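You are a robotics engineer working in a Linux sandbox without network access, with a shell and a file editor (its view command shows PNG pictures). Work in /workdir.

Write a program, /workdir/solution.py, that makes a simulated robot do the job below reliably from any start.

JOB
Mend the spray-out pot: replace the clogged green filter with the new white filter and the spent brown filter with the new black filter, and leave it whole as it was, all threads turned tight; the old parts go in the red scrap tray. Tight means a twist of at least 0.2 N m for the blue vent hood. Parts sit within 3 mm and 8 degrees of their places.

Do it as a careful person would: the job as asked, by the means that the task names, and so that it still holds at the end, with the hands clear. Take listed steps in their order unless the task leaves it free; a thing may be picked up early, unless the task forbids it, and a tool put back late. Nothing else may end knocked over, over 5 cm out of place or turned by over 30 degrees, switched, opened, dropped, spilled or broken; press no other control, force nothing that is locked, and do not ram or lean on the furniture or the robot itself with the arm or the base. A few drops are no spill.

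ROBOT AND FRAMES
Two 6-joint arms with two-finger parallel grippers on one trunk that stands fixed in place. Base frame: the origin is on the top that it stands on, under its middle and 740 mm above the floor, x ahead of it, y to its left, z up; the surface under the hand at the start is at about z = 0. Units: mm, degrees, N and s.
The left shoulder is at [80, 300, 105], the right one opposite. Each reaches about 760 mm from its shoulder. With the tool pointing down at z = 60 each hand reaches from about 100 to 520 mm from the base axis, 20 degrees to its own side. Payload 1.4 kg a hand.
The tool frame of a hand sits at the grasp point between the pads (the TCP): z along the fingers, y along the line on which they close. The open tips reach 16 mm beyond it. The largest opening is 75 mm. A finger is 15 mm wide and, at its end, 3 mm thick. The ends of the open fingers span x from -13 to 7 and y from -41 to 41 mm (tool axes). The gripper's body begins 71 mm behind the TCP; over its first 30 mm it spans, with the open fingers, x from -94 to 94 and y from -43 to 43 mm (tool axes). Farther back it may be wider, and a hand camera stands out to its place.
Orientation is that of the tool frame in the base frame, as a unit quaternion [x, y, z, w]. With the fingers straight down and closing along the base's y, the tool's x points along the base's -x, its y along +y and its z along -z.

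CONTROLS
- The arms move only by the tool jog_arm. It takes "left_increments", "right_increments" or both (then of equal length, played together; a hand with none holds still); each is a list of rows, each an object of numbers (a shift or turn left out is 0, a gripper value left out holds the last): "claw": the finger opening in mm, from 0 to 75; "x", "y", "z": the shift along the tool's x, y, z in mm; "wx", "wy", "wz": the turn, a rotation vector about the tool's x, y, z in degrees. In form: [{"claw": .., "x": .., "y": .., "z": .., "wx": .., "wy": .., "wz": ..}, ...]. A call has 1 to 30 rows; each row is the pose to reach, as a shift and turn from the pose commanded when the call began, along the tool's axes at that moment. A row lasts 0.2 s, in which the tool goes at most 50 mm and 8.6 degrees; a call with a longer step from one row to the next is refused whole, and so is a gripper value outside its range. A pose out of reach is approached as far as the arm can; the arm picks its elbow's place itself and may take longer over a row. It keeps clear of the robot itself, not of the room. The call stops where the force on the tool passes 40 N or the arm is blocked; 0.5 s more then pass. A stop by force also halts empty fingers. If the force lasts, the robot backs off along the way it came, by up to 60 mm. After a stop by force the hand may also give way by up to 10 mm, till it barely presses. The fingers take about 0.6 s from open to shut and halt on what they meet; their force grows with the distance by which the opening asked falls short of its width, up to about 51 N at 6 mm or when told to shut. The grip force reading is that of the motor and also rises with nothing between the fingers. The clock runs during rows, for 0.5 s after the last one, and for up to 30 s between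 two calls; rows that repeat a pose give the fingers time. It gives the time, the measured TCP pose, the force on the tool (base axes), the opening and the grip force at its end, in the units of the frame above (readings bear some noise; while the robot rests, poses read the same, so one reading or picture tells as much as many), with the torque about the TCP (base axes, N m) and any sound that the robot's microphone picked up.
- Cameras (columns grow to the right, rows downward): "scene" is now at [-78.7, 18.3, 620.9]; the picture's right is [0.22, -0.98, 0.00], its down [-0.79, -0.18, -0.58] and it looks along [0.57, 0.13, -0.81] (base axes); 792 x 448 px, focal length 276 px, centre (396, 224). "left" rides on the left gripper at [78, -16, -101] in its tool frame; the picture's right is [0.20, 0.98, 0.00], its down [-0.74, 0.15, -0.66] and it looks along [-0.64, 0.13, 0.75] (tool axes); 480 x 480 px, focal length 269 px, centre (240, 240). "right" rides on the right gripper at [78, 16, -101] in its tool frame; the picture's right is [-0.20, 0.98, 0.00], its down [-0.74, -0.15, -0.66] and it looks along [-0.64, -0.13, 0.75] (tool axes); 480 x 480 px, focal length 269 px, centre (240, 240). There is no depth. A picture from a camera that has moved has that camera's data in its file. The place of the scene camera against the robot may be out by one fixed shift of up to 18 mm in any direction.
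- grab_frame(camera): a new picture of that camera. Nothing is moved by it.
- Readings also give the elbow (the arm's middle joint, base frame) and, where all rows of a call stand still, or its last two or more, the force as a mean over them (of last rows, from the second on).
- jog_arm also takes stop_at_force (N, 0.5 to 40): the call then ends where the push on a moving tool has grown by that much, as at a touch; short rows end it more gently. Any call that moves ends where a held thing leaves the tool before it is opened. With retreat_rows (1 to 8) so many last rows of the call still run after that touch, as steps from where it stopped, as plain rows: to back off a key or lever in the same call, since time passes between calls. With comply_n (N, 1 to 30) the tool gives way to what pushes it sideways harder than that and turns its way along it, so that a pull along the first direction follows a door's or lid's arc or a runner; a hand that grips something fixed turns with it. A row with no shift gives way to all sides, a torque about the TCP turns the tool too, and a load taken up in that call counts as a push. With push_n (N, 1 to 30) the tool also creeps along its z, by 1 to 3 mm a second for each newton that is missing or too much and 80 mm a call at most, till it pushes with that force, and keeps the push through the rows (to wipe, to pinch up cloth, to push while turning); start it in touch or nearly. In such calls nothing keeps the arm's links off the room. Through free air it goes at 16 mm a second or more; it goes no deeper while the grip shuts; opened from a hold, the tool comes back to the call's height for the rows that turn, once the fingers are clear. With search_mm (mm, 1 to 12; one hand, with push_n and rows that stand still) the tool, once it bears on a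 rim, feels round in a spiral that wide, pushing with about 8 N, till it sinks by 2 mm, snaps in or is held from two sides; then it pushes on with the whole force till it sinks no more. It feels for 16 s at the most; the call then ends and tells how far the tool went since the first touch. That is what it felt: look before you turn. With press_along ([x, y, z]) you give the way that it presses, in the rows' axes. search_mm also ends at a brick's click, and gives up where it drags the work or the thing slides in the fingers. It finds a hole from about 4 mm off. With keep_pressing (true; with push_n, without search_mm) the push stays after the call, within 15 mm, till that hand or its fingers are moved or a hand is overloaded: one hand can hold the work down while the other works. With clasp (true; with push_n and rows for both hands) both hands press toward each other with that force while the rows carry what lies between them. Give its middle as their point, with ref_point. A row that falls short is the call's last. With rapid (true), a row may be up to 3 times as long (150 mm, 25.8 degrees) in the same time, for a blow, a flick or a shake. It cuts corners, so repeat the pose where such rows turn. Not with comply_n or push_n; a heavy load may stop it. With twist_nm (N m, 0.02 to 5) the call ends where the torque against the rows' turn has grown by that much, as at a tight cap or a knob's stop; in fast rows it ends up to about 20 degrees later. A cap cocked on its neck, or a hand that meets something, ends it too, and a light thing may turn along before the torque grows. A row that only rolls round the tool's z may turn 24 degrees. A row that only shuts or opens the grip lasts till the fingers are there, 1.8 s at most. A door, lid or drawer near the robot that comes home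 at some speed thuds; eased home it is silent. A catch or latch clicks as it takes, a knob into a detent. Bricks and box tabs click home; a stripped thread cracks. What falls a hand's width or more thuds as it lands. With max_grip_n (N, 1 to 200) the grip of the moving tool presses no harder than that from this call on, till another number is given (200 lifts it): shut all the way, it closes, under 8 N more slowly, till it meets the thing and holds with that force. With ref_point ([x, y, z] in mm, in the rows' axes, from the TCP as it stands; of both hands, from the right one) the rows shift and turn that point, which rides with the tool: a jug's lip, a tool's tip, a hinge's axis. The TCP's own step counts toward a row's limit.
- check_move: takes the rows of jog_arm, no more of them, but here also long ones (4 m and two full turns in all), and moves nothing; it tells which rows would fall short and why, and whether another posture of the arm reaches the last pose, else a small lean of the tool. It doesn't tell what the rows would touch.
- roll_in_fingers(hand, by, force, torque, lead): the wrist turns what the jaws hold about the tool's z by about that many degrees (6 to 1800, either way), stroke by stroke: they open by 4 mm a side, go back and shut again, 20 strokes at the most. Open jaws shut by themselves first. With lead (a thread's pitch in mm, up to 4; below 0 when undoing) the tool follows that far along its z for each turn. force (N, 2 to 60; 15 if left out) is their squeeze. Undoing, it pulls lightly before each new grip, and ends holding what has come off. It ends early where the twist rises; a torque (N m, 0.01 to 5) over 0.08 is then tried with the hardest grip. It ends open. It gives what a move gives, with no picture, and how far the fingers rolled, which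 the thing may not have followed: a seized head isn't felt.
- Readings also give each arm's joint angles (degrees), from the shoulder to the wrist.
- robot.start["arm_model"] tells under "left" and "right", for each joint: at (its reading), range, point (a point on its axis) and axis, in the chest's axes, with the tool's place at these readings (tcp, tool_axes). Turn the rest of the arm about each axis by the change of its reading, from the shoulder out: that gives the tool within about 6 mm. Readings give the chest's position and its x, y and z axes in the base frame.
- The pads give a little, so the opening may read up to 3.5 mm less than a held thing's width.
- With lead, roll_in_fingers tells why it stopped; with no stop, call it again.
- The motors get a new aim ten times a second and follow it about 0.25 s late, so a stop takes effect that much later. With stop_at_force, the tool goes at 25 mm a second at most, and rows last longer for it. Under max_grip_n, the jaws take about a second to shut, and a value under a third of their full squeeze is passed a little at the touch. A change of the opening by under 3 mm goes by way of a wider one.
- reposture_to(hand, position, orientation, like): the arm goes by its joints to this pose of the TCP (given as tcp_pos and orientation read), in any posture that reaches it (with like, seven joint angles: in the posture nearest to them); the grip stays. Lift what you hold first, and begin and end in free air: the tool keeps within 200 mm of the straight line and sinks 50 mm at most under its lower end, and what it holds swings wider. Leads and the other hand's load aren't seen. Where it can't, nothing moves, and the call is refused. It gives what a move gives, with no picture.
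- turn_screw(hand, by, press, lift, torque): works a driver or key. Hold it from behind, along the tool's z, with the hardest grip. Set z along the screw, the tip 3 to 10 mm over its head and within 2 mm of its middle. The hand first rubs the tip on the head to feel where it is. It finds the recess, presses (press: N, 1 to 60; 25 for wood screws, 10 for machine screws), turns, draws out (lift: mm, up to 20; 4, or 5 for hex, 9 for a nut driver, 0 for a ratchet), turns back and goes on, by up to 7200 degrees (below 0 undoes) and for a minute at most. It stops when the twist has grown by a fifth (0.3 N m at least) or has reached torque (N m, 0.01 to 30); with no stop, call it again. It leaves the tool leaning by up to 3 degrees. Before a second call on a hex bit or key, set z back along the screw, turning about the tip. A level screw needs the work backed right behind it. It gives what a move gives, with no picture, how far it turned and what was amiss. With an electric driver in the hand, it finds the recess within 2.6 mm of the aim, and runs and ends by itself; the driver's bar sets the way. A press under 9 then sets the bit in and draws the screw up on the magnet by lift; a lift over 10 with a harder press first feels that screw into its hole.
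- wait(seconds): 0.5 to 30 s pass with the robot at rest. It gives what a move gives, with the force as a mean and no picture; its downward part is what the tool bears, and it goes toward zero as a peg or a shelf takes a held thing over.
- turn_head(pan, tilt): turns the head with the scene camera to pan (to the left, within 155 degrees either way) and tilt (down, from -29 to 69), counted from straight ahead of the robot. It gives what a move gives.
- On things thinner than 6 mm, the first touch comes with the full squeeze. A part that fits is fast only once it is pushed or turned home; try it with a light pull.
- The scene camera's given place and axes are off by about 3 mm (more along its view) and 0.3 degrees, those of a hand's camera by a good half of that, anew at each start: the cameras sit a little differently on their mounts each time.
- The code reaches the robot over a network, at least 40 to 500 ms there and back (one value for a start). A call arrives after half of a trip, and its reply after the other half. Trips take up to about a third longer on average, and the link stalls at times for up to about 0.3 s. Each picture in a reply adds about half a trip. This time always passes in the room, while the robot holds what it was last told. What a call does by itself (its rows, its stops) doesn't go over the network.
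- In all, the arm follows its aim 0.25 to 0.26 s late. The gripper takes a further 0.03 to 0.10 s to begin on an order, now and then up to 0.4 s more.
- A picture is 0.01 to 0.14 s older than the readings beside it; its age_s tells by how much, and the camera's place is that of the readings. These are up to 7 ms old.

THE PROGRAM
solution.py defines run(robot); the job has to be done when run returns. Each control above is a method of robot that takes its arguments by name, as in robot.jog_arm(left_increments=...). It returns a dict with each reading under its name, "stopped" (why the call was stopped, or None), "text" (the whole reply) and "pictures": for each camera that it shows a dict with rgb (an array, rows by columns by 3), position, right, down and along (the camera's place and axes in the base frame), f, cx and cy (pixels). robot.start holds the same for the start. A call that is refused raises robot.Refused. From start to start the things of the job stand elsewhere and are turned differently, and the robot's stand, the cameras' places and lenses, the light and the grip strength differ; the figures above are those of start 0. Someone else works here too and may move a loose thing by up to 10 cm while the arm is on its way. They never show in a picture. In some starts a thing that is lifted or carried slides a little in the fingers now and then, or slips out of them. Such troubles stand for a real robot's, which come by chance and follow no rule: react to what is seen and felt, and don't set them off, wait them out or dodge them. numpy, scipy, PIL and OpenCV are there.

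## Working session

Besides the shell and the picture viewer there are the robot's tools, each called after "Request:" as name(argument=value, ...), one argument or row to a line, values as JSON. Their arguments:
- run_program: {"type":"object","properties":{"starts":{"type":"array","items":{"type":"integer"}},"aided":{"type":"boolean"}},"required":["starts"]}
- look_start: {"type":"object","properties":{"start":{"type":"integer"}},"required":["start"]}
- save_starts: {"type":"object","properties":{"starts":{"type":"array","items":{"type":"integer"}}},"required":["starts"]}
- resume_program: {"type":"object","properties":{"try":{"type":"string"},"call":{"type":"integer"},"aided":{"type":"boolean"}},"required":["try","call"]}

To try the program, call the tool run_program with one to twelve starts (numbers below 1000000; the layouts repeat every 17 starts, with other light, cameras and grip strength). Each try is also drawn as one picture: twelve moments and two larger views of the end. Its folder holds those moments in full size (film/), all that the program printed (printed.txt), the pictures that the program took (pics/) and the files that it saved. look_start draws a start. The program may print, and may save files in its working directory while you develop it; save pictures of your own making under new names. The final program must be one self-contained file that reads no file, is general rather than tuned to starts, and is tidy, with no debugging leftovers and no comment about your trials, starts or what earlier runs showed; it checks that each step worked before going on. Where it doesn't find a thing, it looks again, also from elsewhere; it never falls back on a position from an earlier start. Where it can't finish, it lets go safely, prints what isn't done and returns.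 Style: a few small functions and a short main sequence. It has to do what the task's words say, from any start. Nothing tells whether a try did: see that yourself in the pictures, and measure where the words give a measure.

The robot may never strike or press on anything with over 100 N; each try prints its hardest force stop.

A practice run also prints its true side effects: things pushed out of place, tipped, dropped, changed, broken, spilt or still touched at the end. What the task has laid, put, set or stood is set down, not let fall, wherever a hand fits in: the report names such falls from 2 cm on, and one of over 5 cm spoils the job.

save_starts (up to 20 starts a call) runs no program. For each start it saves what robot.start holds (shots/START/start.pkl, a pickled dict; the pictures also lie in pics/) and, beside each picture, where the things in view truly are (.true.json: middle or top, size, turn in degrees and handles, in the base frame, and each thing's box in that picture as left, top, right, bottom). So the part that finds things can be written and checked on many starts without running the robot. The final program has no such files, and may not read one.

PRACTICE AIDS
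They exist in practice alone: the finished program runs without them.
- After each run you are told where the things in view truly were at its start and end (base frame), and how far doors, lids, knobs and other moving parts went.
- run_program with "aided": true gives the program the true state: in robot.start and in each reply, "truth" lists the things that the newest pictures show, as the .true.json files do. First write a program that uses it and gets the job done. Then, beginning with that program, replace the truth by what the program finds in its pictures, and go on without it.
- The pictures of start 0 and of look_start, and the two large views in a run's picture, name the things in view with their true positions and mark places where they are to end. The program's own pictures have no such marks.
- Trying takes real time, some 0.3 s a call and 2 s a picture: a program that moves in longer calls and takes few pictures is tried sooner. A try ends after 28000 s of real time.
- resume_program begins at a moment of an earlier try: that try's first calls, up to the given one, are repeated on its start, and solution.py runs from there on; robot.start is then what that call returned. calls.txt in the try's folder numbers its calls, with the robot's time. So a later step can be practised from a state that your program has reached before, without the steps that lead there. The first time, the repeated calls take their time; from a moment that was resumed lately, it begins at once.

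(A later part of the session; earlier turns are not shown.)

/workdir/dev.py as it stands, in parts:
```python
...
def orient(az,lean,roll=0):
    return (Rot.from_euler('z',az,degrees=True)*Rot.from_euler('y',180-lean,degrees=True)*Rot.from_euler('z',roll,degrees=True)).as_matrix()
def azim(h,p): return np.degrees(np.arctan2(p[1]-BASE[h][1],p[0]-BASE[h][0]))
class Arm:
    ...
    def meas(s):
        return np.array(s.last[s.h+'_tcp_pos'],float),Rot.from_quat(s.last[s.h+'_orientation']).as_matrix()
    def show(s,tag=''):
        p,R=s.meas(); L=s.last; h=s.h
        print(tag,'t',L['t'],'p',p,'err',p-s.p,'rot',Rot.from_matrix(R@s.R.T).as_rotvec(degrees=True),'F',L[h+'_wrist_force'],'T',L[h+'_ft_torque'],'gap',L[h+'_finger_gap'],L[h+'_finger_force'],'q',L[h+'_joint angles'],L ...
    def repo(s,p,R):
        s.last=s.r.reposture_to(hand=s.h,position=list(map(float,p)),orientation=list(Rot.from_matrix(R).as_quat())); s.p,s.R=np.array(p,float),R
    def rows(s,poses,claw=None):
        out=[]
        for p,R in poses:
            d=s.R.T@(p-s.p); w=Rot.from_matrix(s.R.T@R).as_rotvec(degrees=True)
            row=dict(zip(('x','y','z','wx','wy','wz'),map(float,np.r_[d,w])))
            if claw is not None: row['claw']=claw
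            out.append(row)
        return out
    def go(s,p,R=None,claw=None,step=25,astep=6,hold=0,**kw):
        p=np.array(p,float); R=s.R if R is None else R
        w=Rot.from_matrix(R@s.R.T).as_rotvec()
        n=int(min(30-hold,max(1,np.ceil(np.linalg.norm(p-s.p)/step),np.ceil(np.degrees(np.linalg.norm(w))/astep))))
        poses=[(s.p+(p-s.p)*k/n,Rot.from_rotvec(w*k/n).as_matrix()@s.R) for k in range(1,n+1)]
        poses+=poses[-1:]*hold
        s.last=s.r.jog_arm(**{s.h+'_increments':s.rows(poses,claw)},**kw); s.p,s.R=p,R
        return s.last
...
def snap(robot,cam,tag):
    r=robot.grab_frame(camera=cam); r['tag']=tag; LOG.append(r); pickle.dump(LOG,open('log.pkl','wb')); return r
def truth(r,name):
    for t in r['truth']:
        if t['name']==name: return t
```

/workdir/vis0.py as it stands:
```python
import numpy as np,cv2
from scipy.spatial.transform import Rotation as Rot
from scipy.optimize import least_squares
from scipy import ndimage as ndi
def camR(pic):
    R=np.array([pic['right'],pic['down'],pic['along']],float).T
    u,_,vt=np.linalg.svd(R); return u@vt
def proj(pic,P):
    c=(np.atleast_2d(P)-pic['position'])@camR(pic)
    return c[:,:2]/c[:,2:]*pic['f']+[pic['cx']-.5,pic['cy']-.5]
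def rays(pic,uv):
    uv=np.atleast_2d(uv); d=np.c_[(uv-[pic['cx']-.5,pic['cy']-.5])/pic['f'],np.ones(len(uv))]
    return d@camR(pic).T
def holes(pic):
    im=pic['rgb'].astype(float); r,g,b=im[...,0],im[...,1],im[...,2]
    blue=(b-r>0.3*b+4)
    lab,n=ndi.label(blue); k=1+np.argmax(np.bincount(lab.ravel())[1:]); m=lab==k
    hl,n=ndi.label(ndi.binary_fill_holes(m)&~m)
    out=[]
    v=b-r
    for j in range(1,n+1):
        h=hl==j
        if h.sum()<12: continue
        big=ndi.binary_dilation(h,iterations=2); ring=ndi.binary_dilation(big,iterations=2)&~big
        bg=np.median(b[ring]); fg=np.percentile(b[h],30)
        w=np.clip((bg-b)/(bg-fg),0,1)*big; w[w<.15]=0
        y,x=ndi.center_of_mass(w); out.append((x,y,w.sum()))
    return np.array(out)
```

View /workdir/pics/z.png

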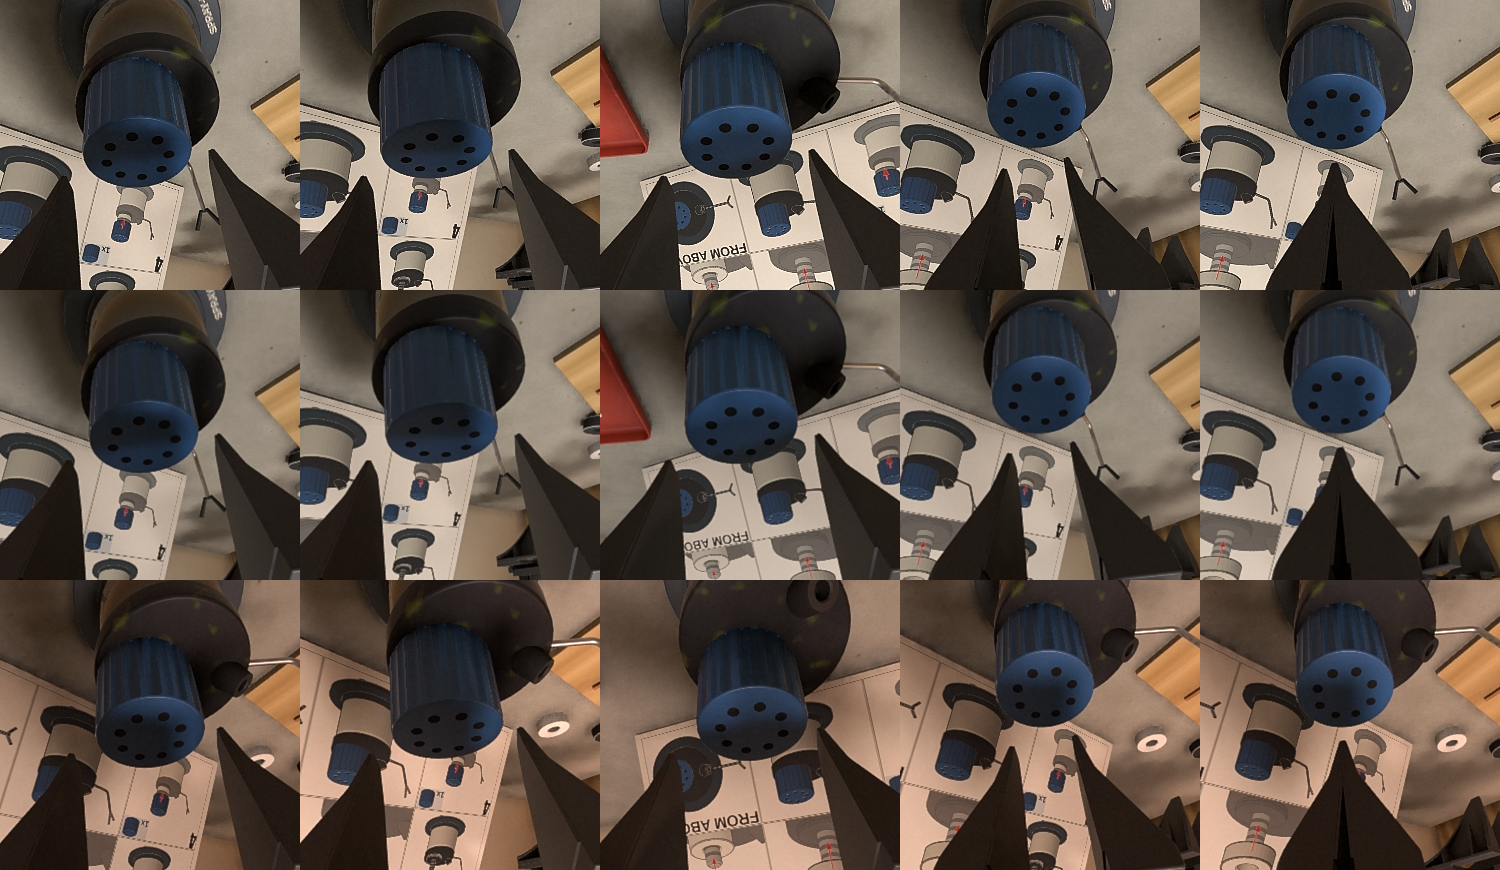

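```bash
cd /workdir; cat >> vis0.py <<'E'
def spots(pic,size=19):
    b=cv2.GaussianBlur(pic['rgb'][...,2].astype(np.float32),(0,0),.6)+3
    bg=cv2.morphologyEx(cv2.GaussianBlur(b,(0,0),1),cv2.MORPH_CLOSE,cv2.getStructuringElement(cv2.MORPH_ELLIPSE,(size,size)))
    ratio=b/bg
    lab,n=ndi.label(ratio<.62); out=[]
    for j,sl in enumerate(ndi.find_objects(lab),1):
        h,w=sl[0].stop-sl[0].start,sl[1].stop-sl[1].start
        if max(h,w)>size or min(h,w)<2: continue
        sl=tuple(slice(max(s.start-2,0),s.stop+2) for s in sl); m=lab[sl]==j
        if m.sum()<8: continue
        lo=np.percentile(ratio[sl][m],25)
        wt=np.clip((.85-ratio[sl])/(.85-lo),0,1)*ndi.binary_dilation(m,iterations=2)
        y,x=ndi.center_of_mass(wt); out.append((x+sl[1].start,y+sl[0].start))
    return np.array(out)
def hood_pose(pic,guess,RH=17.,tol=40):
    uv=spots(pic); d=rays(pic,uv); P=pic['position']+d*((guess[2]-pic['position'][2])/d[:,2:])
    ok=(np.linalg.norm(P-guess,axis=1)<tol+RH)&(d[:,2]<0); uv=uv[ok]; P=P[ok]
    Z=P[:,0]+1j*P[:,1]; best=None; e=np.exp(1j*np.arange(8)*np.pi/4)
    for i in range(len(Z)):
        for j in range(len(Z)):
            for k in (2,3,4):
                if i==j: continue
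                a=(Z[j]-Z[i])/(e[k]-1)
                if not .7*RH<abs(a)<1.35*RH: continue
                D=np.abs((Z[i]-a+a*e)[:,None]-Z); sc=np.minimum(D.min(1),4).sum()
                if best is None or sc<best[0]: best=(sc,Z[i]-a,a,D)
    if best is None: return None
    sc,c,a,D=best; use=D.min(1)<4; pts=uv[D.argmin(1)]
    if use.sum()<6: return None
    def model(x):
        t=x[5]+np.arange(8)*np.pi/4
        return x[:3]+Rot.from_rotvec([x[3],x[4],0]).apply(np.c_[RH*np.cos(t),RH*np.sin(t),0*t])
    s=least_squares(lambda x:(proj(pic,model(x))-pts)[use].ravel(),[c.real,c.imag,guess[2],0,0,np.angle(a)])
    return s.x,np.sqrt(np.mean(s.fun**2)),use.sum()
E
cat > an1.py <<'E'
from vis0 import *
import pickle
np.set_printoptions(precision=1,suppress=True,linewidth=200)
for run,hood in (('003_start0',[283,-34,144]),('003_start17',[283,-34,144]),('003_start1',[341,-6,144])):
    L=pickle.load(open(f'runs/{run}/log.pkl','rb')); print(run)
    for r in L[:17]:
        pic=r['pictures']['right']; o=hood_pose(pic,np.array(hood))
        if o is None: print(None); continue
        x,rms,n=o
        Rt=Rot.from_quat(r['read']['right_orientation']).as_matrix(); p=np.array(r['read']['right_tcp_pos'])
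        print('pos-truth',x[:3]-hood,'tilt',np.degrees(x[3:5]),'yaw',round(np.degrees(x[5])%45,1),'rms %.2f'%rms,n,'dist %.0f'%np.linalg.norm(x[:3]-pic['position']))
E
python3 an1.py
```

```text
003_start0
pos-truth [4.9 4.9 2.6] tilt [1.6 0.1] yaw 2.9 rms 0.09 8 dist 167
pos-truth [4.6 4.5 2.9] tilt [ 1.6 -0.2] yaw 2.8 rms 0.04 8 dist 147
pos-truth [3.5 5.7 3.4] tilt [ 1.6 -0.2] yaw 2.8 rms 0.03 8 dist 172
pos-truth [4.5 6.1 2.6] tilt [ 1.4 -0.1] yaw 2.9 rms 0.03 7 dist 155
pos-truth [3.4 3.7 3.2] tilt [ 1.4 -0.1] yaw 3.0 rms 0.10 7 dist 146
pos-truth [4.9 4.  2.9] tilt [1.4 0.1] yaw 2.9 rms 0.03 8 dist 132
pos-truth [4.4 4.7 3.1] tilt [ 1.4 -0. ] yaw 2.9 rms 0.05 8 dist 147
pos-truth [4.1 4.3 1.6] tilt [1.7 0.5] yaw 2.8 rms 0.05 8 dist 150
pos-truth [3.7 5.5 4.1] tilt [ 1.2 -0.6] yaw 2.9 rms 0.04 8 dist 144
pos-truth [3.9 7.6 2.9] tilt [ 2.2 -0.3] yaw 2.8 rms 0.06 8 dist 148
pos-truth [2.7 2.2 2.5] tilt [0.9 0.5] yaw 2.9 rms 0.04 8 dist 145
pos-truth [0.4 0.9 2.5] tilt [0.9 0.5] yaw 2.9 rms 0.09 8 dist 143
pos-truth [2.4 9.3 3. ] tilt [ 2.6 -0.1] yaw 2.5 rms 0.03 8 dist 149
pos-truth [3.6 5.3 2.9] tilt [ 1.5 -0.1] yaw 3.0 rms 0.05 8 dist 147
None
pos-truth [4.  5.4 2.8] tilt [1.5 0.1] yaw 3.0 rms 0.08 8 dist 167
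pos-truth [3.7 5.4 3.1] tilt [1.4 0.2] yaw 3.0 rms 0.05 8 dist 167
003_start17
pos-truth [0.5 6.9 0.8] tilt [1.6 0.2] yaw 2.8 rms 0.09 8 dist 168
pos-truth [1.4 5.6 0.8] tilt [1.6 0.2] yaw 2.5 rms 0.11 8 dist 147
pos-truth [0.2 6.9 1.3] tilt [1.7 0.1] yaw 2.6 rms 0.05 8 dist 171
pos-truth [1.5 7.4 0.7] tilt [1.5 0.1] yaw 2.7 rms 0.04 7 dist 153
pos-truth [-0.3  4.9  1.3] tilt [1.2 0.2] yaw 2.6 rms 0.11 7 dist 145
pos-truth [1.2 5.4 0.9] tilt [1.4 0.4] yaw 2.7 rms 0.07 8 dist 132
pos-truth [1.1 6.2 1. ] tilt [1.6 0.2] yaw 2.6 rms 0.09 8 dist 147
pos-truth [ 0.2  5.9 -0.1] tilt [1.7 0.7] yaw 2.7 rms 0.08 8 dist 150
pos-truth [1.5 6.6 2. ] tilt [ 1.4 -0.3] yaw 2.7 rms 0.06 8 dist 144
pos-truth [0.3 7.6 0.9] tilt [2.1 0. ] yaw 2.6 rms 0.06 8 dist 149
pos-truth [0.  5.4 0.6] tilt [1.1 0.8] yaw 2.7 rms 0.04 8 dist 145
pos-truth [-0.2  3.9  0.5] tilt [1.2 0.4] yaw 2.5 rms 0.12 8 dist 143
pos-truth [-0.4  7.4  0.9] tilt [2.5 0.2] yaw 2.4 rms 0.04 8 dist 149
pos-truth [0.6 7.2 0.4] tilt [1.6 0.1] yaw 2.8 rms 0.09 8 dist 148
None
pos-truth [0.3 6.8 0.7] tilt [1.7 0.4] yaw 2.8 rms 0.09 8 dist 168
pos-truth [0.2 6.5 1.1] tilt [1.6 0.4] yaw 2.8 rms 0.06 8 dist 167
003_start1
pos-truth [1.8 8.8 2.6] tilt [ 0.8 -0.9] yaw 15.0 rms 0.05 8 dist 170
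pos-truth [2.1 8.5 3. ] tilt [ 0.9 -1.1] yaw 15.0 rms 0.05 8 dist 147
pos-truth [1.8 9.1 3.7] tilt [ 1.4 -1.1] yaw 15.2 rms 0.10 8 dist 171
pos-truth [0.5 8.4 2.9] tilt [ 1.1 -1.1] yaw 14.9 rms 0.05 7 dist 152
pos-truth [1.6 9.6 2.9] tilt [ 2.9 -0.9] yaw 15.8 rms 0.55 7 dist 148
pos-truth [0.5 9.3 2.5] tilt [ 1.1 -1.3] yaw 15.1 rms 0.06 8 dist 132
pos-truth [0.9 9.6 3. ] tilt [ 0.9 -1.2] yaw 15.1 rms 0.05 8 dist 147
pos-truth [1.1 8.4 1.1] tilt [ 0.5 -1.3] yaw 15.1 rms 0.05 8 dist 150
pos-truth [1.8 8.7 4.6] tilt [ 1.5 -0.9] yaw 15.0 rms 0.03 8 dist 144
pos-truth [-1.   8.   2.3] tilt [ 0.7 -0.8] yaw 15.0 rms 0.04 8 dist 148
pos-truth [3.3 8.8 3.3] tilt [ 1.2 -1.3] yaw 15.1 rms 0.05 8 dist 146
pos-truth [4.8 7.5 2.7] tilt [ 1.  -1.6] yaw 15.2 rms 0.05 8 dist 145
pos-truth [-2.2  6.   2. ] tilt [ 0.5 -0.8] yaw 15.0 rms 0.06 8 dist 147
pos-truth [0.7 9.6 3.1] tilt [ 1.  -1.1] yaw 15.1 rms 0.06 8 dist 147
None
pos-truth [1.2 9.7 2.6] tilt [ 0.9 -1.1] yaw 15.1 rms 0.05 8 dist 168
pos-truth [1.5 9.1 3. ] tilt [ 1.  -0.9] yaw 15.1 rms 0.05 8 dist 168
```

```bash
cd /workdir; cat >> dev.py <<'E'
import builtins,sys
_f=None
def log(*a):
    global _f
    if _f is None: _f=open('log.txt','w')
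    builtins.print(*a,file=_f,flush=True)
print=log
E
cat > solution.py <<'E'
import sys,os
sys.path.insert(0,'/workdir')
from dev import *
from vis0 import *
def run(robot):
    A=Arm(robot,'right')
    hood=np.array(truth(robot.start,'blue vent hood')['centre'])+[0,0,23]
    az=azim('right',hood)
    A.repo([330,-250,220],orient(20,25))
    def see(tag):
        r=snap(robot,'right',tag); r['read']=A.last
        o=hood_pose(r['pictures']['right'],hood)
        if o: print(tag,o[0][:3],'tilt',np.degrees(o[0][3:5]),'yaw %.1f'%(np.degrees(o[0][5])%45),'rms %.2f'%o[1],o[2],[ (t['centre'],t['yaw'],t['tilt']) for t in r['truth'] if t['name'] in('blue vent hood','spray-out pot')])
        else: print(tag,'none',[ (t['centre'],t['yaw'],t['tilt']) for t in r['truth'] if t['name'] in('blue vent hood','spray-out pot')])
        return o[0] if o else None
    TH=(-45,0,45); C=[]
    for th in TH:
        A.go(hood+[0,0,30],orient(az+th,20),hold=1); C.append(see('cal')[:3])
    C=np.array(C); co=np.polyfit(TH,C,2)
    def pose(th,dz): return np.array([th*th,th,1])@co+[0,0,dz],orient(az+th,20)
    def arc(t0,t1,z0,z1,claw=None,**kw):
        n=int(np.ceil(abs(t1-t0)/7.5)); P=[pose(t0+(t1-t0)*k/n,z0+(z1-z0)*k/n) for k in range(1,n+1)]
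        A.last=robot.jog_arm(right_increments=A.rows(P,claw),**kw); A.p,A.R=P[-1]
    A.go(*pose(-45,30)); dz=-14
    A.go(*pose(-45,dz),step=10); A.show('down'); see('down')
    for k in range(3):
        A.go(A.p,claw=0,hold=2,max_grip_n=30); A.show('shut'); see('shut')
        arc(-45,-30,dz,dz); A.show('turn'); see('turn')
        arc(-30,45,dz,dz+.6); dz+=.6; A.show('turn'); see('turn')
        A.go(A.p,claw=75,hold=1); A.show('open')
        arc(45,-45,dz,dz); A.show('back'); see('back')
    snap(robot,'scene','end')
E
```

```text
(no output)
```

Request:
run_program(
  starts=[0],
  aided=true,
)

```text
start 0: the program ran to its end; ended at 46 s after 38 calls; force stops 0; side effects: none; picture: runs/004_start0/film.png
truly, at the start (base frame, mm): spray-out pot middle [298.0, 1.0, 71.0], turned -112.0 degrees; white filter middle [339.0, 387.0, 8.0], turned -113.0 degrees; black filter middle [302.0, 286.0, 15.0], turned -75.0 degrees; blue vent hood middle [283.0, -34.0, 121.0], turned -112.0 degrees; scrap tray top [307.0, -239.0, 4.0], turned -105.0 degrees; red scrap tray middle [307.0, -239.0, 11.0], turned -105.0 degrees; red bead middle [318.0, -458.0, 7.0], turned -89.0 degrees; filter board middle [224.0, 218.0, 7.0], turned -97.0 degrees; spray-out pot leaflet middle [545.0, -26.0, 133.0], turned -86.0 degrees
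truly, at the end (base frame, mm): spray-out pot middle [298.0, -1.0, 71.0], turned -110.0 degrees; white filter middle [339.0, 387.0, 8.0], turned -113.0 degrees; black filter middle [302.0, 286.0, 15.0], turned -75.0 degrees; blue vent hood middle [285.0, -36.0, 124.0], turned 158.0 degrees; scrap tray top [307.0, -239.0, 4.0], turned -105.0 degrees; filter board middle [224.0, 218.0, 7.0], turned -97.0 degrees; red scrap tray middle [307.0, -239.0, 11.0], turned -105.0 degrees; spray-out pot leaflet middle [545.0, -26.0, 133.0], turned -86.0 degrees; brass key peg middle [-42.0, -118.0, 11.0], turned -89.0 degrees; red bead middle [318.0, -458.0, 7.0], turned -89.0 degrees
```

```bash
cd /workdir; cat $(ls -d runs/*|tail -1)/log.txt | cut -c1-230
```

```text
cal [285.4 -33.5 146.3] tilt [0.9 0.7] yaw 2.7 rms 0.04 8 [([298.0, 1.0, 71.0], -112.0, 0), ([283.0, -34.0, 121.0], -112.0, 0)]
cal [287.9 -29.6 146.6] tilt [1.5 0. ] yaw 2.8 rms 0.07 8 [([298.0, 1.0, 71.0], -112.0, 0), ([283.0, -34.0, 121.0], -112.0, 0)]
cal [286.  -25.4 147.1] tilt [ 2.4 -0.2] yaw 2.7 rms 0.02 8 [([298.0, 1.0, 71.0], -112.0, 0), ([283.0, -34.0, 121.0], -112.0, 0)]
down t 14.3 p [284.9 -33.3 132.3] err [-0.5  0.2  0. ] rot [-0.3  0.4  0.3] F [2.3, 3.3, 1.8] T [-0.03, 0.05, 0.05] gap 74.9 0.1 q [51.7, 10.9, 0.0, 90.3, 65.1, 104.2, 44.6] None
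down [285.  -33.6 146.7] tilt [0.9 0.7] yaw 2.7 rms 0.05 8 [([298.0, 1.0, 71.0], -112.0, 0), ([283.0, -34.0, 121.0], -112.0, 0)]
shut t 16.3 p [285.4 -31.3 131.7] err [ 0.   2.2 -0.6] rot [0.4 0.2 0.2] F [-1.2, -1.2, -0.3] T [0.06, -0.02, 0.02] gap 57.2 26.1 q [51.7, 10.8, 0.0, 90.6, 64.5, 104.0, 44.9] None
shut [285.5 -33.7 146.8] tilt [0.8 0.7] yaw 2.6 rms 0.04 8 [([298.0, 1.0, 71.0], -112.0, 0), ([283.0, -34.0, 121.0], -112.0, 0)]
turn t 17.4 p [286.  -30.5 132.3] err [-0.7  1.7 -0.1] rot [ 0.4  0.4 -2.2] F [1.1, 3.2, -0.5] T [0.25, -0.06, -0.32] gap 57.2 26.4 q [51.1, 9.7, 0.0, 92.0, 61.4, 100.3, 31.9] None
turn [286.6 -32.9 147.3] tilt [0.8 0.4] yaw 15.4 rms 0.05 8 [([298.0, 1.0, 71.0], -112.0, 0), ([284.0, -34.0, 121.0], -100.0, 0)]
turn t 20.1 p [286.5 -27.9 133. ] err [ 0.5 -2.5 -0.7] rot [-0.8 -0.1 -0.2] F [-4.5, -3.8, -1.2] T [0.12, -0.45, -0.09] gap 57.2 26.5 q [48.7, 12.1, 0.0, 88.7, 65.6, 76.3, -44.6] None
turn [288.5 -28.4 147.7] tilt [2.5 0.4] yaw 2.7 rms 0.08 8 [([298.0, -1.0, 71.0], -110.0, 0), ([285.0, -36.0, 122.0], -22.0, 0)]
open t 21.9 p [286.2 -27.1 133.1] err [ 0.2 -1.7 -0.6] rot [-0.4 -0.1 -0.2] F [1.5, 1.3, -1.0] T [-0.08, -0.03, 0.01] gap 74.9 0.0 q [48.7, 12.0, 0.0, 88.8, 65.5, 76.0, -44.5] None
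back t 24.9 p [284.9 -32.5 133.4] err [-0.5  1.   0.5] rot [0.4 0.1 0.2] F [-1.0, -1.6, -1.0] T [0.0, 0.0, 0.03] gap 74.9 0.1 q [51.6, 10.4, 0.0, 90.6, 64.7, 104.1, 44.8] None
back [285.8 -34.6 147.2] tilt [0.9 0.6] yaw 3.0 rms 0.04 8 [([298.0, -1.0, 71.0], -110.0, 0), ([285.0, -36.0, 122.0], -22.0, 0)]
shut t 26.8 p [285.  -32.1 133.4] err [-0.4  1.4  0.5] rot [0.2 0.2 0. ] F [-1.1, -4.7, -0.2] T [0.43, -0.02, 0.08] gap 55.8 29.6 q [51.7, 10.7, 0.0, 90.3, 64.9, 104.1, 44.9] None
shut [285.7 -34.5 147.3] tilt [0.7 0.7] yaw 2.9 rms 0.05 8 [([298.0, -1.0, 71.0], -110.0, 0), ([285.0, -35.0, 122.0], -22.0, 0)]
turn t 27.9 p [287.  -32.2 134. ] err [0.3 0.  1. ] rot [ 0.2  0.2 -0.8] F [0.4, 2.2, 3.2] T [0.39, -0.24, -0.06] gap 55.8 30.2 q [50.9, 9.5, 0.0, 91.9, 61.4, 100.0, 30.2] None
turn [288.  -34.4 147.6] tilt [0.7 0.6] yaw 17.1 rms 0.04 8 [([298.0, 0.0, 71.0], -110.0, 0), ([285.0, -35.0, 122.0], -8.0, 0)]
turn t 30.6 p [285.8 -28.  134.3] err [-0.2 -2.6  0. ] rot [-0.6 -0.3 -0.4] F [-4.9, -4.5, -1.0] T [0.27, -0.47, -0.08] gap 55.8 29.6 q [48.8, 11.7, 0.0, 88.8, 65.5, 76.3, -44.2] None
turn [287.8 -28.1 147.9] tilt [ 2.3 -0.1] yaw 2.6 rms 0.04 8 [([298.0, -1.0, 71.0], -110.0, 0), ([285.0, -36.0, 123.0], 68.0, 0)]
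open t 31.9 p [286.3 -27.  134.5] err [ 0.3 -1.6  0.2] rot [-0.5 -0.3 -0.2] F [-2.1, -2.6, -2.2] T [-0.07, -0.01, -0.03] gap 74.9 0.1 q [48.8, 11.9, 0.0, 88.6, 65.5, 76.3, -44.3] None
back t 34.9 p [285.5 -33.2 134.1] err [0.1 0.3 0.6] rot [0.3 0.1 0.4] F [0.1, -0.3, -0.9] T [-0.03, 0.01, 0.0] gap 74.9 0.1 q [51.5, 10.4, 0.0, 90.6, 64.7, 104.0, 44.3] None
back [286.5 -35.  148.1] tilt [0.8 0.6] yaw 2.7 rms 0.03 8 [([298.0, -1.0, 71.0], -110.0, 0), ([285.0, -36.0, 123.0], 68.0, 0)]
shut t 37.0 p [285.5 -32.7 133.8] err [0.1 0.8 0.3] rot [0.3 0.1 0.1] F [-1.4, -2.8, -0.4] T [0.21, -0.08, 0.01] gap 57.2 27.7 q [51.6, 10.5, 0.0, 90.5, 64.8, 104.1, 44.7] None
shut [286.3 -34.9 147.9] tilt [0.7 0.7] yaw 2.8 rms 0.04 8 [([298.0, -1.0, 71.0], -110.0, 0), ([285.0, -36.0, 123.0], 68.0, 0)]
turn t 38.2 p [286.  -32.  134.2] err [-0.7  0.2  0.6] rot [ 0.2  0.1 -0.8] F [2.5, 3.5, 2.8] T [0.07, 0.22, -0.08] gap 57.2 27.0 q [51.1, 9.3, 0.0, 92.1, 61.3, 100.1, 30.3] None
turn [286.8 -34.2 148.4] tilt [0.8 0.2] yaw 17.1 rms 0.05 8 [([298.0, -1.0, 71.0], -110.0, 0), ([285.0, -36.0, 123.0], 82.0, 0)]
turn t 41.1 p [286.5 -28.7 135. ] err [ 0.5 -3.3  0.1] rot [-0.9 -0.4 -0.3] F [0.0, 1.7, 3.8] T [-0.11, -0.45, -0.13] gap 57.2 27.4 q [48.8, 12.0, 0.0, 88.4, 66.0, 76.7, -44.4] None
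turn [288.1 -29.  149.1] tilt [2.5 0.2] yaw 3.0 rms 0.10 8 [([298.0, -1.0, 71.0], -110.0, 0), ([285.0, -36.0, 124.0], 158.0, 0)]
open t 42.5 p [285.7 -27.6 134.2] err [-0.3 -2.2 -0.7] rot [-0.4 -0.2 -0.1] F [0.6, 3.0, 1.9] T [-0.07, -0.04, -0.04] gap 74.9 0.1 q [48.8, 11.8, 0.0, 88.7, 65.6, 76.2, -44.5] None
back t 45.4 p [285.6 -33.6 133.9] err [ 0.2 -0.1 -0.2] rot [0.3 0.2 0.3] F [-1.5, -3.2, -1.5] T [0.05, 0.02, 0.03] gap 74.9 0.2 q [51.4, 10.3, 0.0, 90.7, 64.7, 104.0, 44.4] None
back [285.9 -34.9 148.6] tilt [0.8 0.7] yaw 3.2 rms 0.03 8 [([298.0, -1.0, 71.0], -110.0, 0), ([285.0, -36.0, 124.0], 158.0, 0)]
```

```bash
cd /workdir; python3 - <<'E'
s=open('solution.py').read()
i=s.index("    for k in range(3):")
s=s[:i]+'''    for k in range(14):
        A.go(A.p,claw=0,hold=2,max_grip_n=30)
        arc(-45,45,dz,dz+.9); dz+=.9; A.show('turn')
        A.go(A.p,claw=75,hold=1)
        arc(45,-45,dz,dz); see('back')
    A.go(A.p,claw=0,hold=2,max_grip_n=30)
    arc(-45,0,dz,dz)
    for k in range(5):
        A.go(A.p+[0,0,2]); A.show('up'); see('up')
    snap(robot,'scene','end')
'''
s=s.replace("C=np.array(C);","C=np.array(C)+[[0,2,0],[-1.5,1.3,0],[-2,0,0]];")
open('solution.py','w').write(s)
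E
```

```text
(no output)
```

Request:
run_program(
  starts=[0],
  aided=true,
)

```text
start 0: the program ran to its end; ended at 152 s after 93 calls; force stops 0; side effects: pot hood is still touched; picture: runs/005_start0/film.png
truly, at the start (base frame, mm): spray-out pot middle [298.0, 1.0, 71.0], turned -112.0 degrees; white filter middle [339.0, 387.0, 8.0], turned -113.0 degrees; black filter middle [302.0, 286.0, 15.0], turned -75.0 degrees; blue vent hood middle [283.0, -34.0, 121.0], turned -112.0 degrees; scrap tray top [307.0, -239.0, 4.0], turned -105.0 degrees; red scrap tray middle [307.0, -239.0, 11.0], turned -105.0 degrees; red bead middle [318.0, -458.0, 7.0], turned -89.0 degrees; filter board middle [224.0, 218.0, 7.0], turned -97.0 degrees; spray-out pot leaflet middle [545.0, -26.0, 133.0], turned -86.0 degrees
truly, at the end (base frame, mm): spray-out pot middle [301.0, 6.0, 71.0], turned -102.0 degrees; white filter middle [339.0, 387.0, 8.0], turned -113.0 degrees; black filter middle [302.0, 286.0, 15.0], turned -75.0 degrees; blue vent hood middle [292.0, -27.0, 137.0], turned 54.0 degrees; clogged green filter middle [294.0, -30.0, 114.0], turned -91.0 degrees; scrap tray top [307.0, -239.0, 4.0], turned -105.0 degrees; filter board middle [224.0, 218.0, 7.0], turned -97.0 degrees; red scrap tray middle [307.0, -239.0, 11.0], turned -105.0 degrees; spray-out pot leaflet middle [545.0, -26.0, 133.0], turned -86.0 degrees; brass key peg middle [-42.0, -118.0, 11.0], turned -89.0 degrees
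```

```bash
cd /workdir; cat $(ls -d runs/*|tail -1)/log.txt | sed 's/ q \[.*//' | cut -c1-230 | tail -n +6
```

```text
turn t 19.2 p [290.2 -22.2 133.8] err [ 6.8  2.7 -0.3] rot [ 0.6 -1.7 -0.6] F [1.6, -1.5, 0.1] T [0.0, 0.23, -0.06] gap 57.2 27.0
back [294.1 -29.4 146.7] tilt [0.7 0.6] yaw 2.1 rms 0.03 8 [([301.0, 5.0, 71.0], -103.0, 0), ([293.0, -31.0, 122.0], -23.0, 0)]
turn t 28.9 p [289.4 -28.7 136.3] err [ 6.  -3.8  1.3] rot [-0.7 -1.5 -1.1] F [-1.4, -5.6, -0.7] T [0.34, 0.13, -0.09] gap 56.2 30.3
back [293.7 -29.9 147.8] tilt [0.8 0.7] yaw 0.9 rms 0.02 8 [([301.0, 6.0, 71.0], -103.0, 0), ([293.0, -31.0, 123.0], 66.0, 0)]
turn t 38.3 p [289.8 -29.1 136.6] err [ 6.4 -4.2  0.7] rot [-1.3 -1.7 -1.1] F [-1.1, -5.4, -2.0] T [0.19, 0.1, -0.12] gap 57.2 27.8
back [293.9 -29.2 148.4] tilt [0.8 0.7] yaw 44.8 rms 0.03 8 [([301.0, 6.0, 71.0], -103.0, 0), ([293.0, -31.0, 123.0], 155.0, 0)]
turn t 47.5 p [289.5 -30.  137.4] err [ 6.1 -5.1  0.6] rot [-1.2 -1.9 -1.2] F [2.7, -5.1, 0.9] T [0.27, 0.16, -0.11] gap 56.2 29.7
back [294.2 -29.6 149.3] tilt [0.9 0.6] yaw 44.6 rms 0.03 8 [([301.0, 6.0, 71.0], -102.0, 0), ([293.0, -31.0, 124.0], -115.0, 0)]
turn t 56.5 p [289.3 -30.  138.7] err [ 5.9 -5.1  1. ] rot [-1.3 -1.9 -0.8] F [1.2, -2.8, 1.0] T [-0.11, 0.29, -0.1] gap 57.2 27.7
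back [294.2 -29.3 150. ] tilt [0.8 0.6] yaw 43.3 rms 0.02 8 [([301.0, 6.0, 71.0], -102.0, 0), ([293.0, -31.0, 125.0], -27.0, 0)]
turn t 65.6 p [290.6 -29.8 139.4] err [ 7.2 -4.9  0.8] rot [-1.4 -1.9 -1.2] F [0.6, -5.1, -0.1] T [0.13, 0.17, -0.09] gap 56.5 26.7
back [294.2 -29.1 150.8] tilt [0.8 0.6] yaw 43.0 rms 0.03 8 [([301.0, 6.0, 71.0], -102.0, 0), ([293.0, -30.0, 126.0], 63.0, 0)]
turn t 74.6 p [289.4 -30.1 140.7] err [ 6.  -5.2  1.2] rot [-1.  -1.9 -1.1] F [-1.4, -5.1, 0.3] T [0.21, 0.19, -0.1] gap 57.2 27.5
back [294.9 -29.1 151.5] tilt [0.8 0.7] yaw 41.2 rms 0.03 8 [([301.0, 6.0, 71.0], -102.0, 0), ([294.0, -30.0, 126.0], 151.0, 0)]
turn t 83.8 p [290.4 -29.7 141.5] err [ 7.  -4.8  1.1] rot [-1.1 -2.1 -1.1] F [2.8, -2.6, 3.0] T [-0.06, 0.4, -0.1] gap 56.9 27.5
back [294.9 -28.7 152. ] tilt [0.8 0.6] yaw 41.7 rms 0.03 8 [([301.0, 6.0, 71.0], -102.0, 0), ([294.0, -30.0, 127.0], -118.0, 0)]
turn t 93.1 p [291.4 -28.9 142.7] err [ 8.  -4.   1.4] rot [-1.1 -2.7 -0.6] F [0.9, -4.9, 0.3] T [-0.05, -0.06, -0.03] gap 56.9 27.0
back [295.  -29.6 152.5] tilt [0.9 0.7] yaw 31.7 rms 0.03 8 [([301.0, 6.0, 71.0], -102.0, 0), ([293.0, -30.0, 127.0], -38.0, 0)]
turn t 102.1 p [291.8 -28.5 142.9] err [ 8.4 -3.6  0.7] rot [-1.2 -2.7 -0.7] F [-0.6, -4.3, -2.4] T [-0.03, -0.13, -0.09] gap 57.2 27.5
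back [294.9 -29.4 152.6] tilt [0.8 0.7] yaw 23.8 rms 0.03 8 [([301.0, 6.0, 71.0], -102.0, 0), ([293.0, -30.0, 127.0], 44.0, 0)]
turn t 111.6 p [291.8 -29.3 144.1] err [ 8.4 -4.4  1. ] rot [-1.4 -2.5 -0.8] F [2.5, -1.7, 1.3] T [-0.05, -0.1, -0.08] gap 57.2 29.7
back [294.3 -29.1 152.4] tilt [0.7 0.7] yaw 13.9 rms 0.04 8 [([301.0, 6.0, 71.0], -102.0, 0), ([294.0, -30.0, 127.0], 124.0, 0)]
turn t 120.7 p [291.7 -29.4 146. ] err [ 8.3 -4.5  2. ] rot [-1.2 -2.7 -0.8] F [-0.5, -4.9, 0.0] T [-0.03, -0.12, -0.05] gap 56.9 27.5
back [294.8 -29.1 152.3] tilt [0.8 0.6] yaw 5.6 rms 0.03 8 [([301.0, 6.0, 71.0], -102.0, 0), ([294.0, -30.0, 127.0], -154.0, 0)]
turn t 129.7 p [291.6 -29.3 146.7] err [ 8.2 -4.4  1.8] rot [-1.4 -2.7 -0.7] F [1.2, -3.1, 1.1] T [-0.01, -0.07, -0.04] gap 56.2 26.6
back [294.4 -28.9 152.3] tilt [0.9 0.7] yaw 44.0 rms 0.02 8 [([301.0, 6.0, 71.0], -102.0, 0), ([293.0, -30.0, 127.0], -71.0, 0)]
turn t 139.1 p [291.7 -27.7 147.6] err [ 8.3 -2.8  1.8] rot [-1.  -2.5 -0.4] F [-1.5, -3.8, 0.0] T [-0.04, -0.15, -0.05] gap 56.5 26.4
back [294.3 -28.9 152.3] tilt [0.7 0.6] yaw 34.7 rms 0.04 8 [([301.0, 6.0, 71.0], -102.0, 0), ([294.0, -30.0, 127.0], 10.0, 0)]
up t 148.0 p [288.5 -30.4 147.3] err [ 2.  -2.1  0. ] rot [-0.7 -0.8 -0.6] F [-2.6, -3.1, -2.6] T [-0.05, -0.05, -0.06] gap 56.9 27.1
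up [296.4 -23.8 154.4] tilt [-0.8  0.1] yaw 33.7 rms 0.03 8 [([301.0, 6.0, 71.0], -102.0, 0), ([294.0, -29.0, 129.0], 53.0, 2)]
up t 148.9 p [287.2 -29.  149.3] err [ 0.7 -0.7  0. ] rot [-0.3 -0.5 -0.4] F [-2.4, -2.1, -1.2] T [-0.01, -0.06, -0.02] gap 56.9 27.7
up [295.  -22.7 156.3] tilt [-0.4  0.6] yaw 34.0 rms 0.03 6 [([301.0, 6.0, 71.0], -102.0, 0), ([292.0, -28.0, 131.0], 54.0, 2)]
up t 149.8 p [287.2 -28.8 152.1] err [ 0.7 -0.5  0.8] rot [-0.1 -0.4 -0.3] F [-1.8, -3.8, -2.7] T [-0.02, -0.05, -0.05] gap 56.9 27.7
up none [([301.0, 6.0, 71.0], -102.0, 0), ([292.0, -27.0, 134.0], 54.0, 2)]
up t 150.8 p [287.5 -28.3 154. ] err [1.  0.  0.7] rot [-0.1 -0.4 -0.2] F [-3.0, -1.8, -2.5] T [0.0, -0.05, -0.02] gap 56.9 26.9
up none [([301.0, 6.0, 71.0], -102.0, 0), ([292.0, -27.0, 135.0], 54.0, 2)]
up t 151.7 p [287.6 -28.2 156.2] err [1.1 0.1 0.9] rot [-0.1 -0.4 -0.2] F [-2.4, -2.7, -1.5] T [-0.03, -0.05, -0.04] gap 56.9 27.2
up none [([301.0, 6.0, 71.0], -102.0, 0), ([292.0, -27.0, 137.0], 54.0, 2)]
```

```bash
cd /workdir; cat > solution.py <<'E'
import sys,os
sys.path.insert(0,'/workdir')
from dev import *
from vis0 import *
def tr(r): return [ (t['name'],t['centre'],t['size'],t['yaw'],t['tilt']) for t in r['truth'] if 'hood' in t['name'] or 'filter' in t['name'] or t['name']=='spray-out pot']
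def run(robot):
    A=Arm(robot,'right'); A.last=robot.wait(seconds=.5); A.p,A.R=A.meas()
    az=50
    def see(tag):
        r=snap(robot,'right',tag); r['read']=A.last; print(tag,tr(r))
    p0=A.p.copy()
    for k in range(4):
        A.go(A.p+[0,0,10],step=5); A.show('up'); see('up')
    r=snap(robot,'scene','up'); print(tr(r))
    A.go([190,-130,200],orient(50,20)); A.go([190,-130,60],step=15); see('low')
    A.go([190,-130,20],step=4,stop_at_force=6); A.show('touch'); see('touch')
    A.p,A.R=A.meas()
    A.go(A.p,claw=75,hold=1); A.go(A.p+[0,0,160]); 
    for dz,lean,daz in ((170,20,0),(170,10,0),(150,20,0),(190,20,40),(160,35,-30)):
        A.go([290,-30,max(dz,185)],orient(az+daz,max(lean,20))); A.go([290,-30,dz],orient(az+daz,lean)); A.show(); see('stack')
    r=snap(robot,'scene','end'); print(tr(r))
E
```

```text
(no output)
```

Request:
resume_program(
  try="005_start0",
  call=93,
  aided=true,
)

```text
start 0: the program ran to its end; ended at 181 s after 33 calls; force stops 0; side effects: none; picture: runs/006_start0/film.png
truly, at the start (base frame, mm): spray-out pot middle [298.0, 1.0, 71.0], turned -112.0 degrees; white filter middle [339.0, 387.0, 8.0], turned -113.0 degrees; black filter middle [302.0, 286.0, 15.0], turned -75.0 degrees; blue vent hood middle [283.0, -34.0, 121.0], turned -112.0 degrees; scrap tray top [307.0, -239.0, 4.0], turned -105.0 degrees; red scrap tray middle [307.0, -239.0, 11.0], turned -105.0 degrees; red bead middle [318.0, -458.0, 7.0], turned -89.0 degrees; filter board middle [224.0, 218.0, 7.0], turned -97.0 degrees; spray-out pot leaflet middle [545.0, -26.0, 133.0], turned -86.0 degrees
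truly, at the end (base frame, mm): spray-out pot middle [301.0, 6.0, 71.0], turned -102.0 degrees; white filter middle [339.0, 387.0, 8.0], turned -113.0 degrees; black filter middle [302.0, 286.0, 15.0], turned -75.0 degrees; blue vent hood middle [194.0, -131.0, 23.0], turned 54.0 degrees; clogged green filter middle [294.0, -30.0, 114.0], turned -91.0 degrees; spent brown filter middle [294.0, -29.0, 130.0], turned -93.0 degrees; scrap tray top [307.0, -239.0, 4.0], turned -105.0 degrees; filter board middle [224.0, 218.0, 7.0], turned -97.0 degrees; red scrap tray middle [307.0, -239.0, 11.0], turned -105.0 degrees; spray-out pot leaflet middle [545.0, -26.0, 133.0], turned -86.0 degrees; brass key peg middle [-42.0, -118.0, 11.0], turned -89.0 degrees
```

```bash
cd /workdir; cat $(ls -d runs/*|tail -1)/log.txt | sed 's/ q \[.*//; s/\.0//g; s/(.filter board[^)]*)//; s/(.white filter[^)]*)//; s/(.black filter[^)]*)//' | cut -c1-330; cat > lg.py <<'E'
import sys,pickle,cv2,numpy as np
# lg.py run ncols scale crop idx...
run,nc,sc=sys.argv[1],int(sys.argv[2]),float(sys.argv[3]); c=list(map(int,sys.argv[4].split(',')))
L=pickle.load(open(f'/workdir/runs/{run}/log.pkl','rb')); ims=[]
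for i in (map(int,sys.argv[5:]) if len(sys.argv)>5 else range(len(L))):
    n,p=list(L[i]['pictures'].items())[0]; im=p['rgb'][:,:,::-1]
    if n=='scene': im=im[:,156:636]
    im=cv2.resize(np.ascontiguousarray(im[c[1]:c[3],c[0]:c[2]]),None,fx=sc,fy=sc,interpolation=cv2.INTER_CUBIC if sc>1 else cv2.INTER_AREA)
    cv2.putText(im,f"{i} {L[i].get('tag','')}",(4,14),0,.45,(0,255,255),1); ims.append(im)
H=max(i.shape[0] for i in ims);W=max(i.shape[1] for i in ims)
ims=[np.pad(i,((0,H-i.shape[0]),(0,W-i.shape[1]),(0,0))) for i in ims]
while len(ims)%nc: ims.append(ims[0]*0)
cv2.imwrite('/workdir/pics/z.png',np.vstack([np.hstack(ims[k:k+nc]) for k in range(0,len(ims),nc)]))
E
python3 lg.py $(ls runs|tail -1) 4 1.3 90,0,390,300 0 1 2 3 5 6 7 8 9 10 11 12
```

```text
up t 154 p [287.3 -28.5 165.7] err [-0.2 -0.3 -0.4] rot [0.1 0.1 0. ] F [-1.6, -1.4, -1.6] T [-01, -03, 02] gap 56.9 27.1
up [('spray-out pot', [301, 6, 71], [172, 132, 142], -102, 0), , , ('blue vent hood', [292, -27, 147], [58, 58, 46], 54, 2), ('clogged green filter', [294, -30, 114], [45, 45, 16], -91, 0), ]
up t 155 p [287.1 -28.1 176. ] err [-0.4  0.1 -0.1] rot [0.1 0.1 0. ] F [-2.3, -2.6, -2.9] T [01, -04, 0] gap 56.9 27.7
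up [('spray-out pot', [301, 6, 71], [172, 132, 142], -102, 0), , , ('blue vent hood', [292, -26, 158], [58, 58, 46], 54, 2), ('clogged green filter', [294, -30, 114], [45, 45, 16], -91, 0), ('spent brown filter', [294, -29, 130], [45, 45, 16], -93, 0), ]
up t 156.1 p [287.2 -28.8 185.7] err [-0.3 -0.6 -0.4] rot [0.1 0.1 0. ] F [-2.1, -3.5, -3.4] T [-03, -05, 0] gap 56.9 27.8
up [('spray-out pot', [301, 6, 71], [172, 132, 142], -102, 0), , , ('blue vent hood', [292, -27, 167], [58, 58, 46], 54, 2), ('clogged green filter', [294, -30, 114], [45, 45, 16], -91, 0), ('spent brown filter', [294, -29, 130], [45, 45, 16], -93, 0), ]
up t 157.2 p [287.8 -28.8 195.8] err [ 0.3 -0.6 -0.3] rot [ 0.1  0.2 -0.1] F [-1.9, -2.9, -2.9] T [01, 01, -03] gap 56.9 27.4
up [('spray-out pot', [301, 6, 71], [172, 132, 142], -102, 0), , , ('blue vent hood', [292, -26, 177], [58, 58, 46], 54, 2), ('clogged green filter', [294, -30, 114], [45, 45, 16], -91, 0), ('spent brown filter', [294, -29, 130], [45, 45, 16], -93, 0), ]
[('spray-out pot', [301, 6, 71], [172, 132, 142], -102, 0), , , ('blue vent hood', [292, -26, 177], [58, 58, 46], 54, 2), ('clogged green filter', [294, -30, 114], [45, 45, 16], -91, 0), ('spent brown filter', [294, -29, 130], [45, 45, 16], -93, 0), ]
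low [('spray-out pot', [301, 6, 71], [172, 132, 142], -102, 0), , , ('blue vent hood', [193, -130, 43], [58, 58, 46], 54, 2), ('clogged green filter', [294, -30, 114], [45, 45, 16], -91, 0), ('spent brown filter', [294, -29, 130], [45, 45, 16], -93, 0), ]
touch t 163.7 p [ 187.9 -131.1   41.8] err [-2.1 -1.1 21.8] rot [-0.1  0.6  0. ] F [-2.3, -1.3, 0.4] T [05, 01, -03] gap 56.9 27.3
touch [('spray-out pot', [301, 6, 71], [172, 132, 142], -102, 0), , , ('blue vent hood', [194, -131, 24], [58, 58, 46], 54, 1), ('clogged green filter', [294, -30, 114], [45, 45, 16], -91, 0), ('spent brown filter', [294, -29, 130], [45, 45, 16], -93, 0), ]
 t 169.6 p [289.  -29.8 170.3] err [-1.   0.2  0.3] rot [-0.2 -0.2 -0.1] F [3.1, 4.6, 2.2] T [-05, 04, -04] gap 74.9 0
stack [('spray-out pot', [301, 6, 71], [172, 132, 142], -102, 0), , , ('blue vent hood', [194, -131, 23], [58, 58, 46], 54, 0), ('clogged green filter', [294, -30, 114], [45, 45, 16], -91, 0), ('spent brown filter', [294, -29, 130], [45, 45, 16], -93, 0), ]
 t 171.7 p [289.2 -28.7 171.1] err [-0.8  1.3  1.1] rot [ 0.2 -0.4  0.2] F [-4.8, -4.1, -3.2] T [04, 01, 01] gap 74.9 0.1
stack [('spray-out pot', [301, 6, 71], [172, 132, 142], -102, 0), , , ('blue vent hood', [194, -131, 23], [58, 58, 46], 54, 0), ('clogged green filter', [294, -30, 114], [45, 45, 16], -91, 0), ('spent brown filter', [294, -29, 130], [45, 45, 16], -93, 0), ]
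 t 173.9 p [289.8 -28.7 150.9] err [-0.2  1.3  0.9] rot [-0.  -0.1 -0.1] F [2.7, 4.1, 2.6] T [-04, 03, 01] gap 74.9 0.1
stack [('spray-out pot', [301, 6, 71], [172, 132, 142], -102, 0), , , ('blue vent hood', [194, -131, 23], [58, 58, 46], 54, 0), ('clogged green filter', [294, -30, 114], [45, 45, 16], -91, 0), ('spent brown filter', [294, -29, 130], [45, 45, 16], -93, 0), ]
 t 176.7 p [290.2 -28.7 191.3] err [0.2 1.3 1.3] rot [ 0.  -0.2  0.1] F [-3.7, -1.1, -2] T [-01, -02, -02] gap 74.9 0.1
stack [('spray-out pot', [301, 6, 71], [172, 132, 142], -102, 0), , , ('blue vent hood', [194, -131, 23], [58, 58, 46], 54, 0), ('clogged green filter', [294, -30, 114], [45, 45, 16], -91, 0), ('spent brown filter', [294, -29, 130], [45, 45, 16], -93, 0), ]
 t 180.6 p [288.3 -29.5 160.8] err [-1.7  0.5  0.8] rot [-0.   0.1  0.7] F [2, 3.9, 1.6] T [-03, 08, 04] gap 74.9 0
stack [('spray-out pot', [301, 6, 71], [172, 132, 142], -102, 0), , , ('blue vent hood', [194, -131, 23], [58, 58, 46], 54, 0), ('clogged green filter', [294, -30, 114], [45, 45, 16], -91, 0), ('spent brown filter', [294, -29, 130], [45, 45, 16], -93, 0), ]
[('spray-out pot', [301, 6, 71], [172, 132, 142], -102, 0), , , ('blue vent hood', [194, -131, 23], [58, 58, 46], 54, 0), ('clogged green filter', [294, -30, 114], [45, 45, 16], -91, 0), ('spent brown filter', [294, -29, 130], [45, 45, 16], -93, 0), ]
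```

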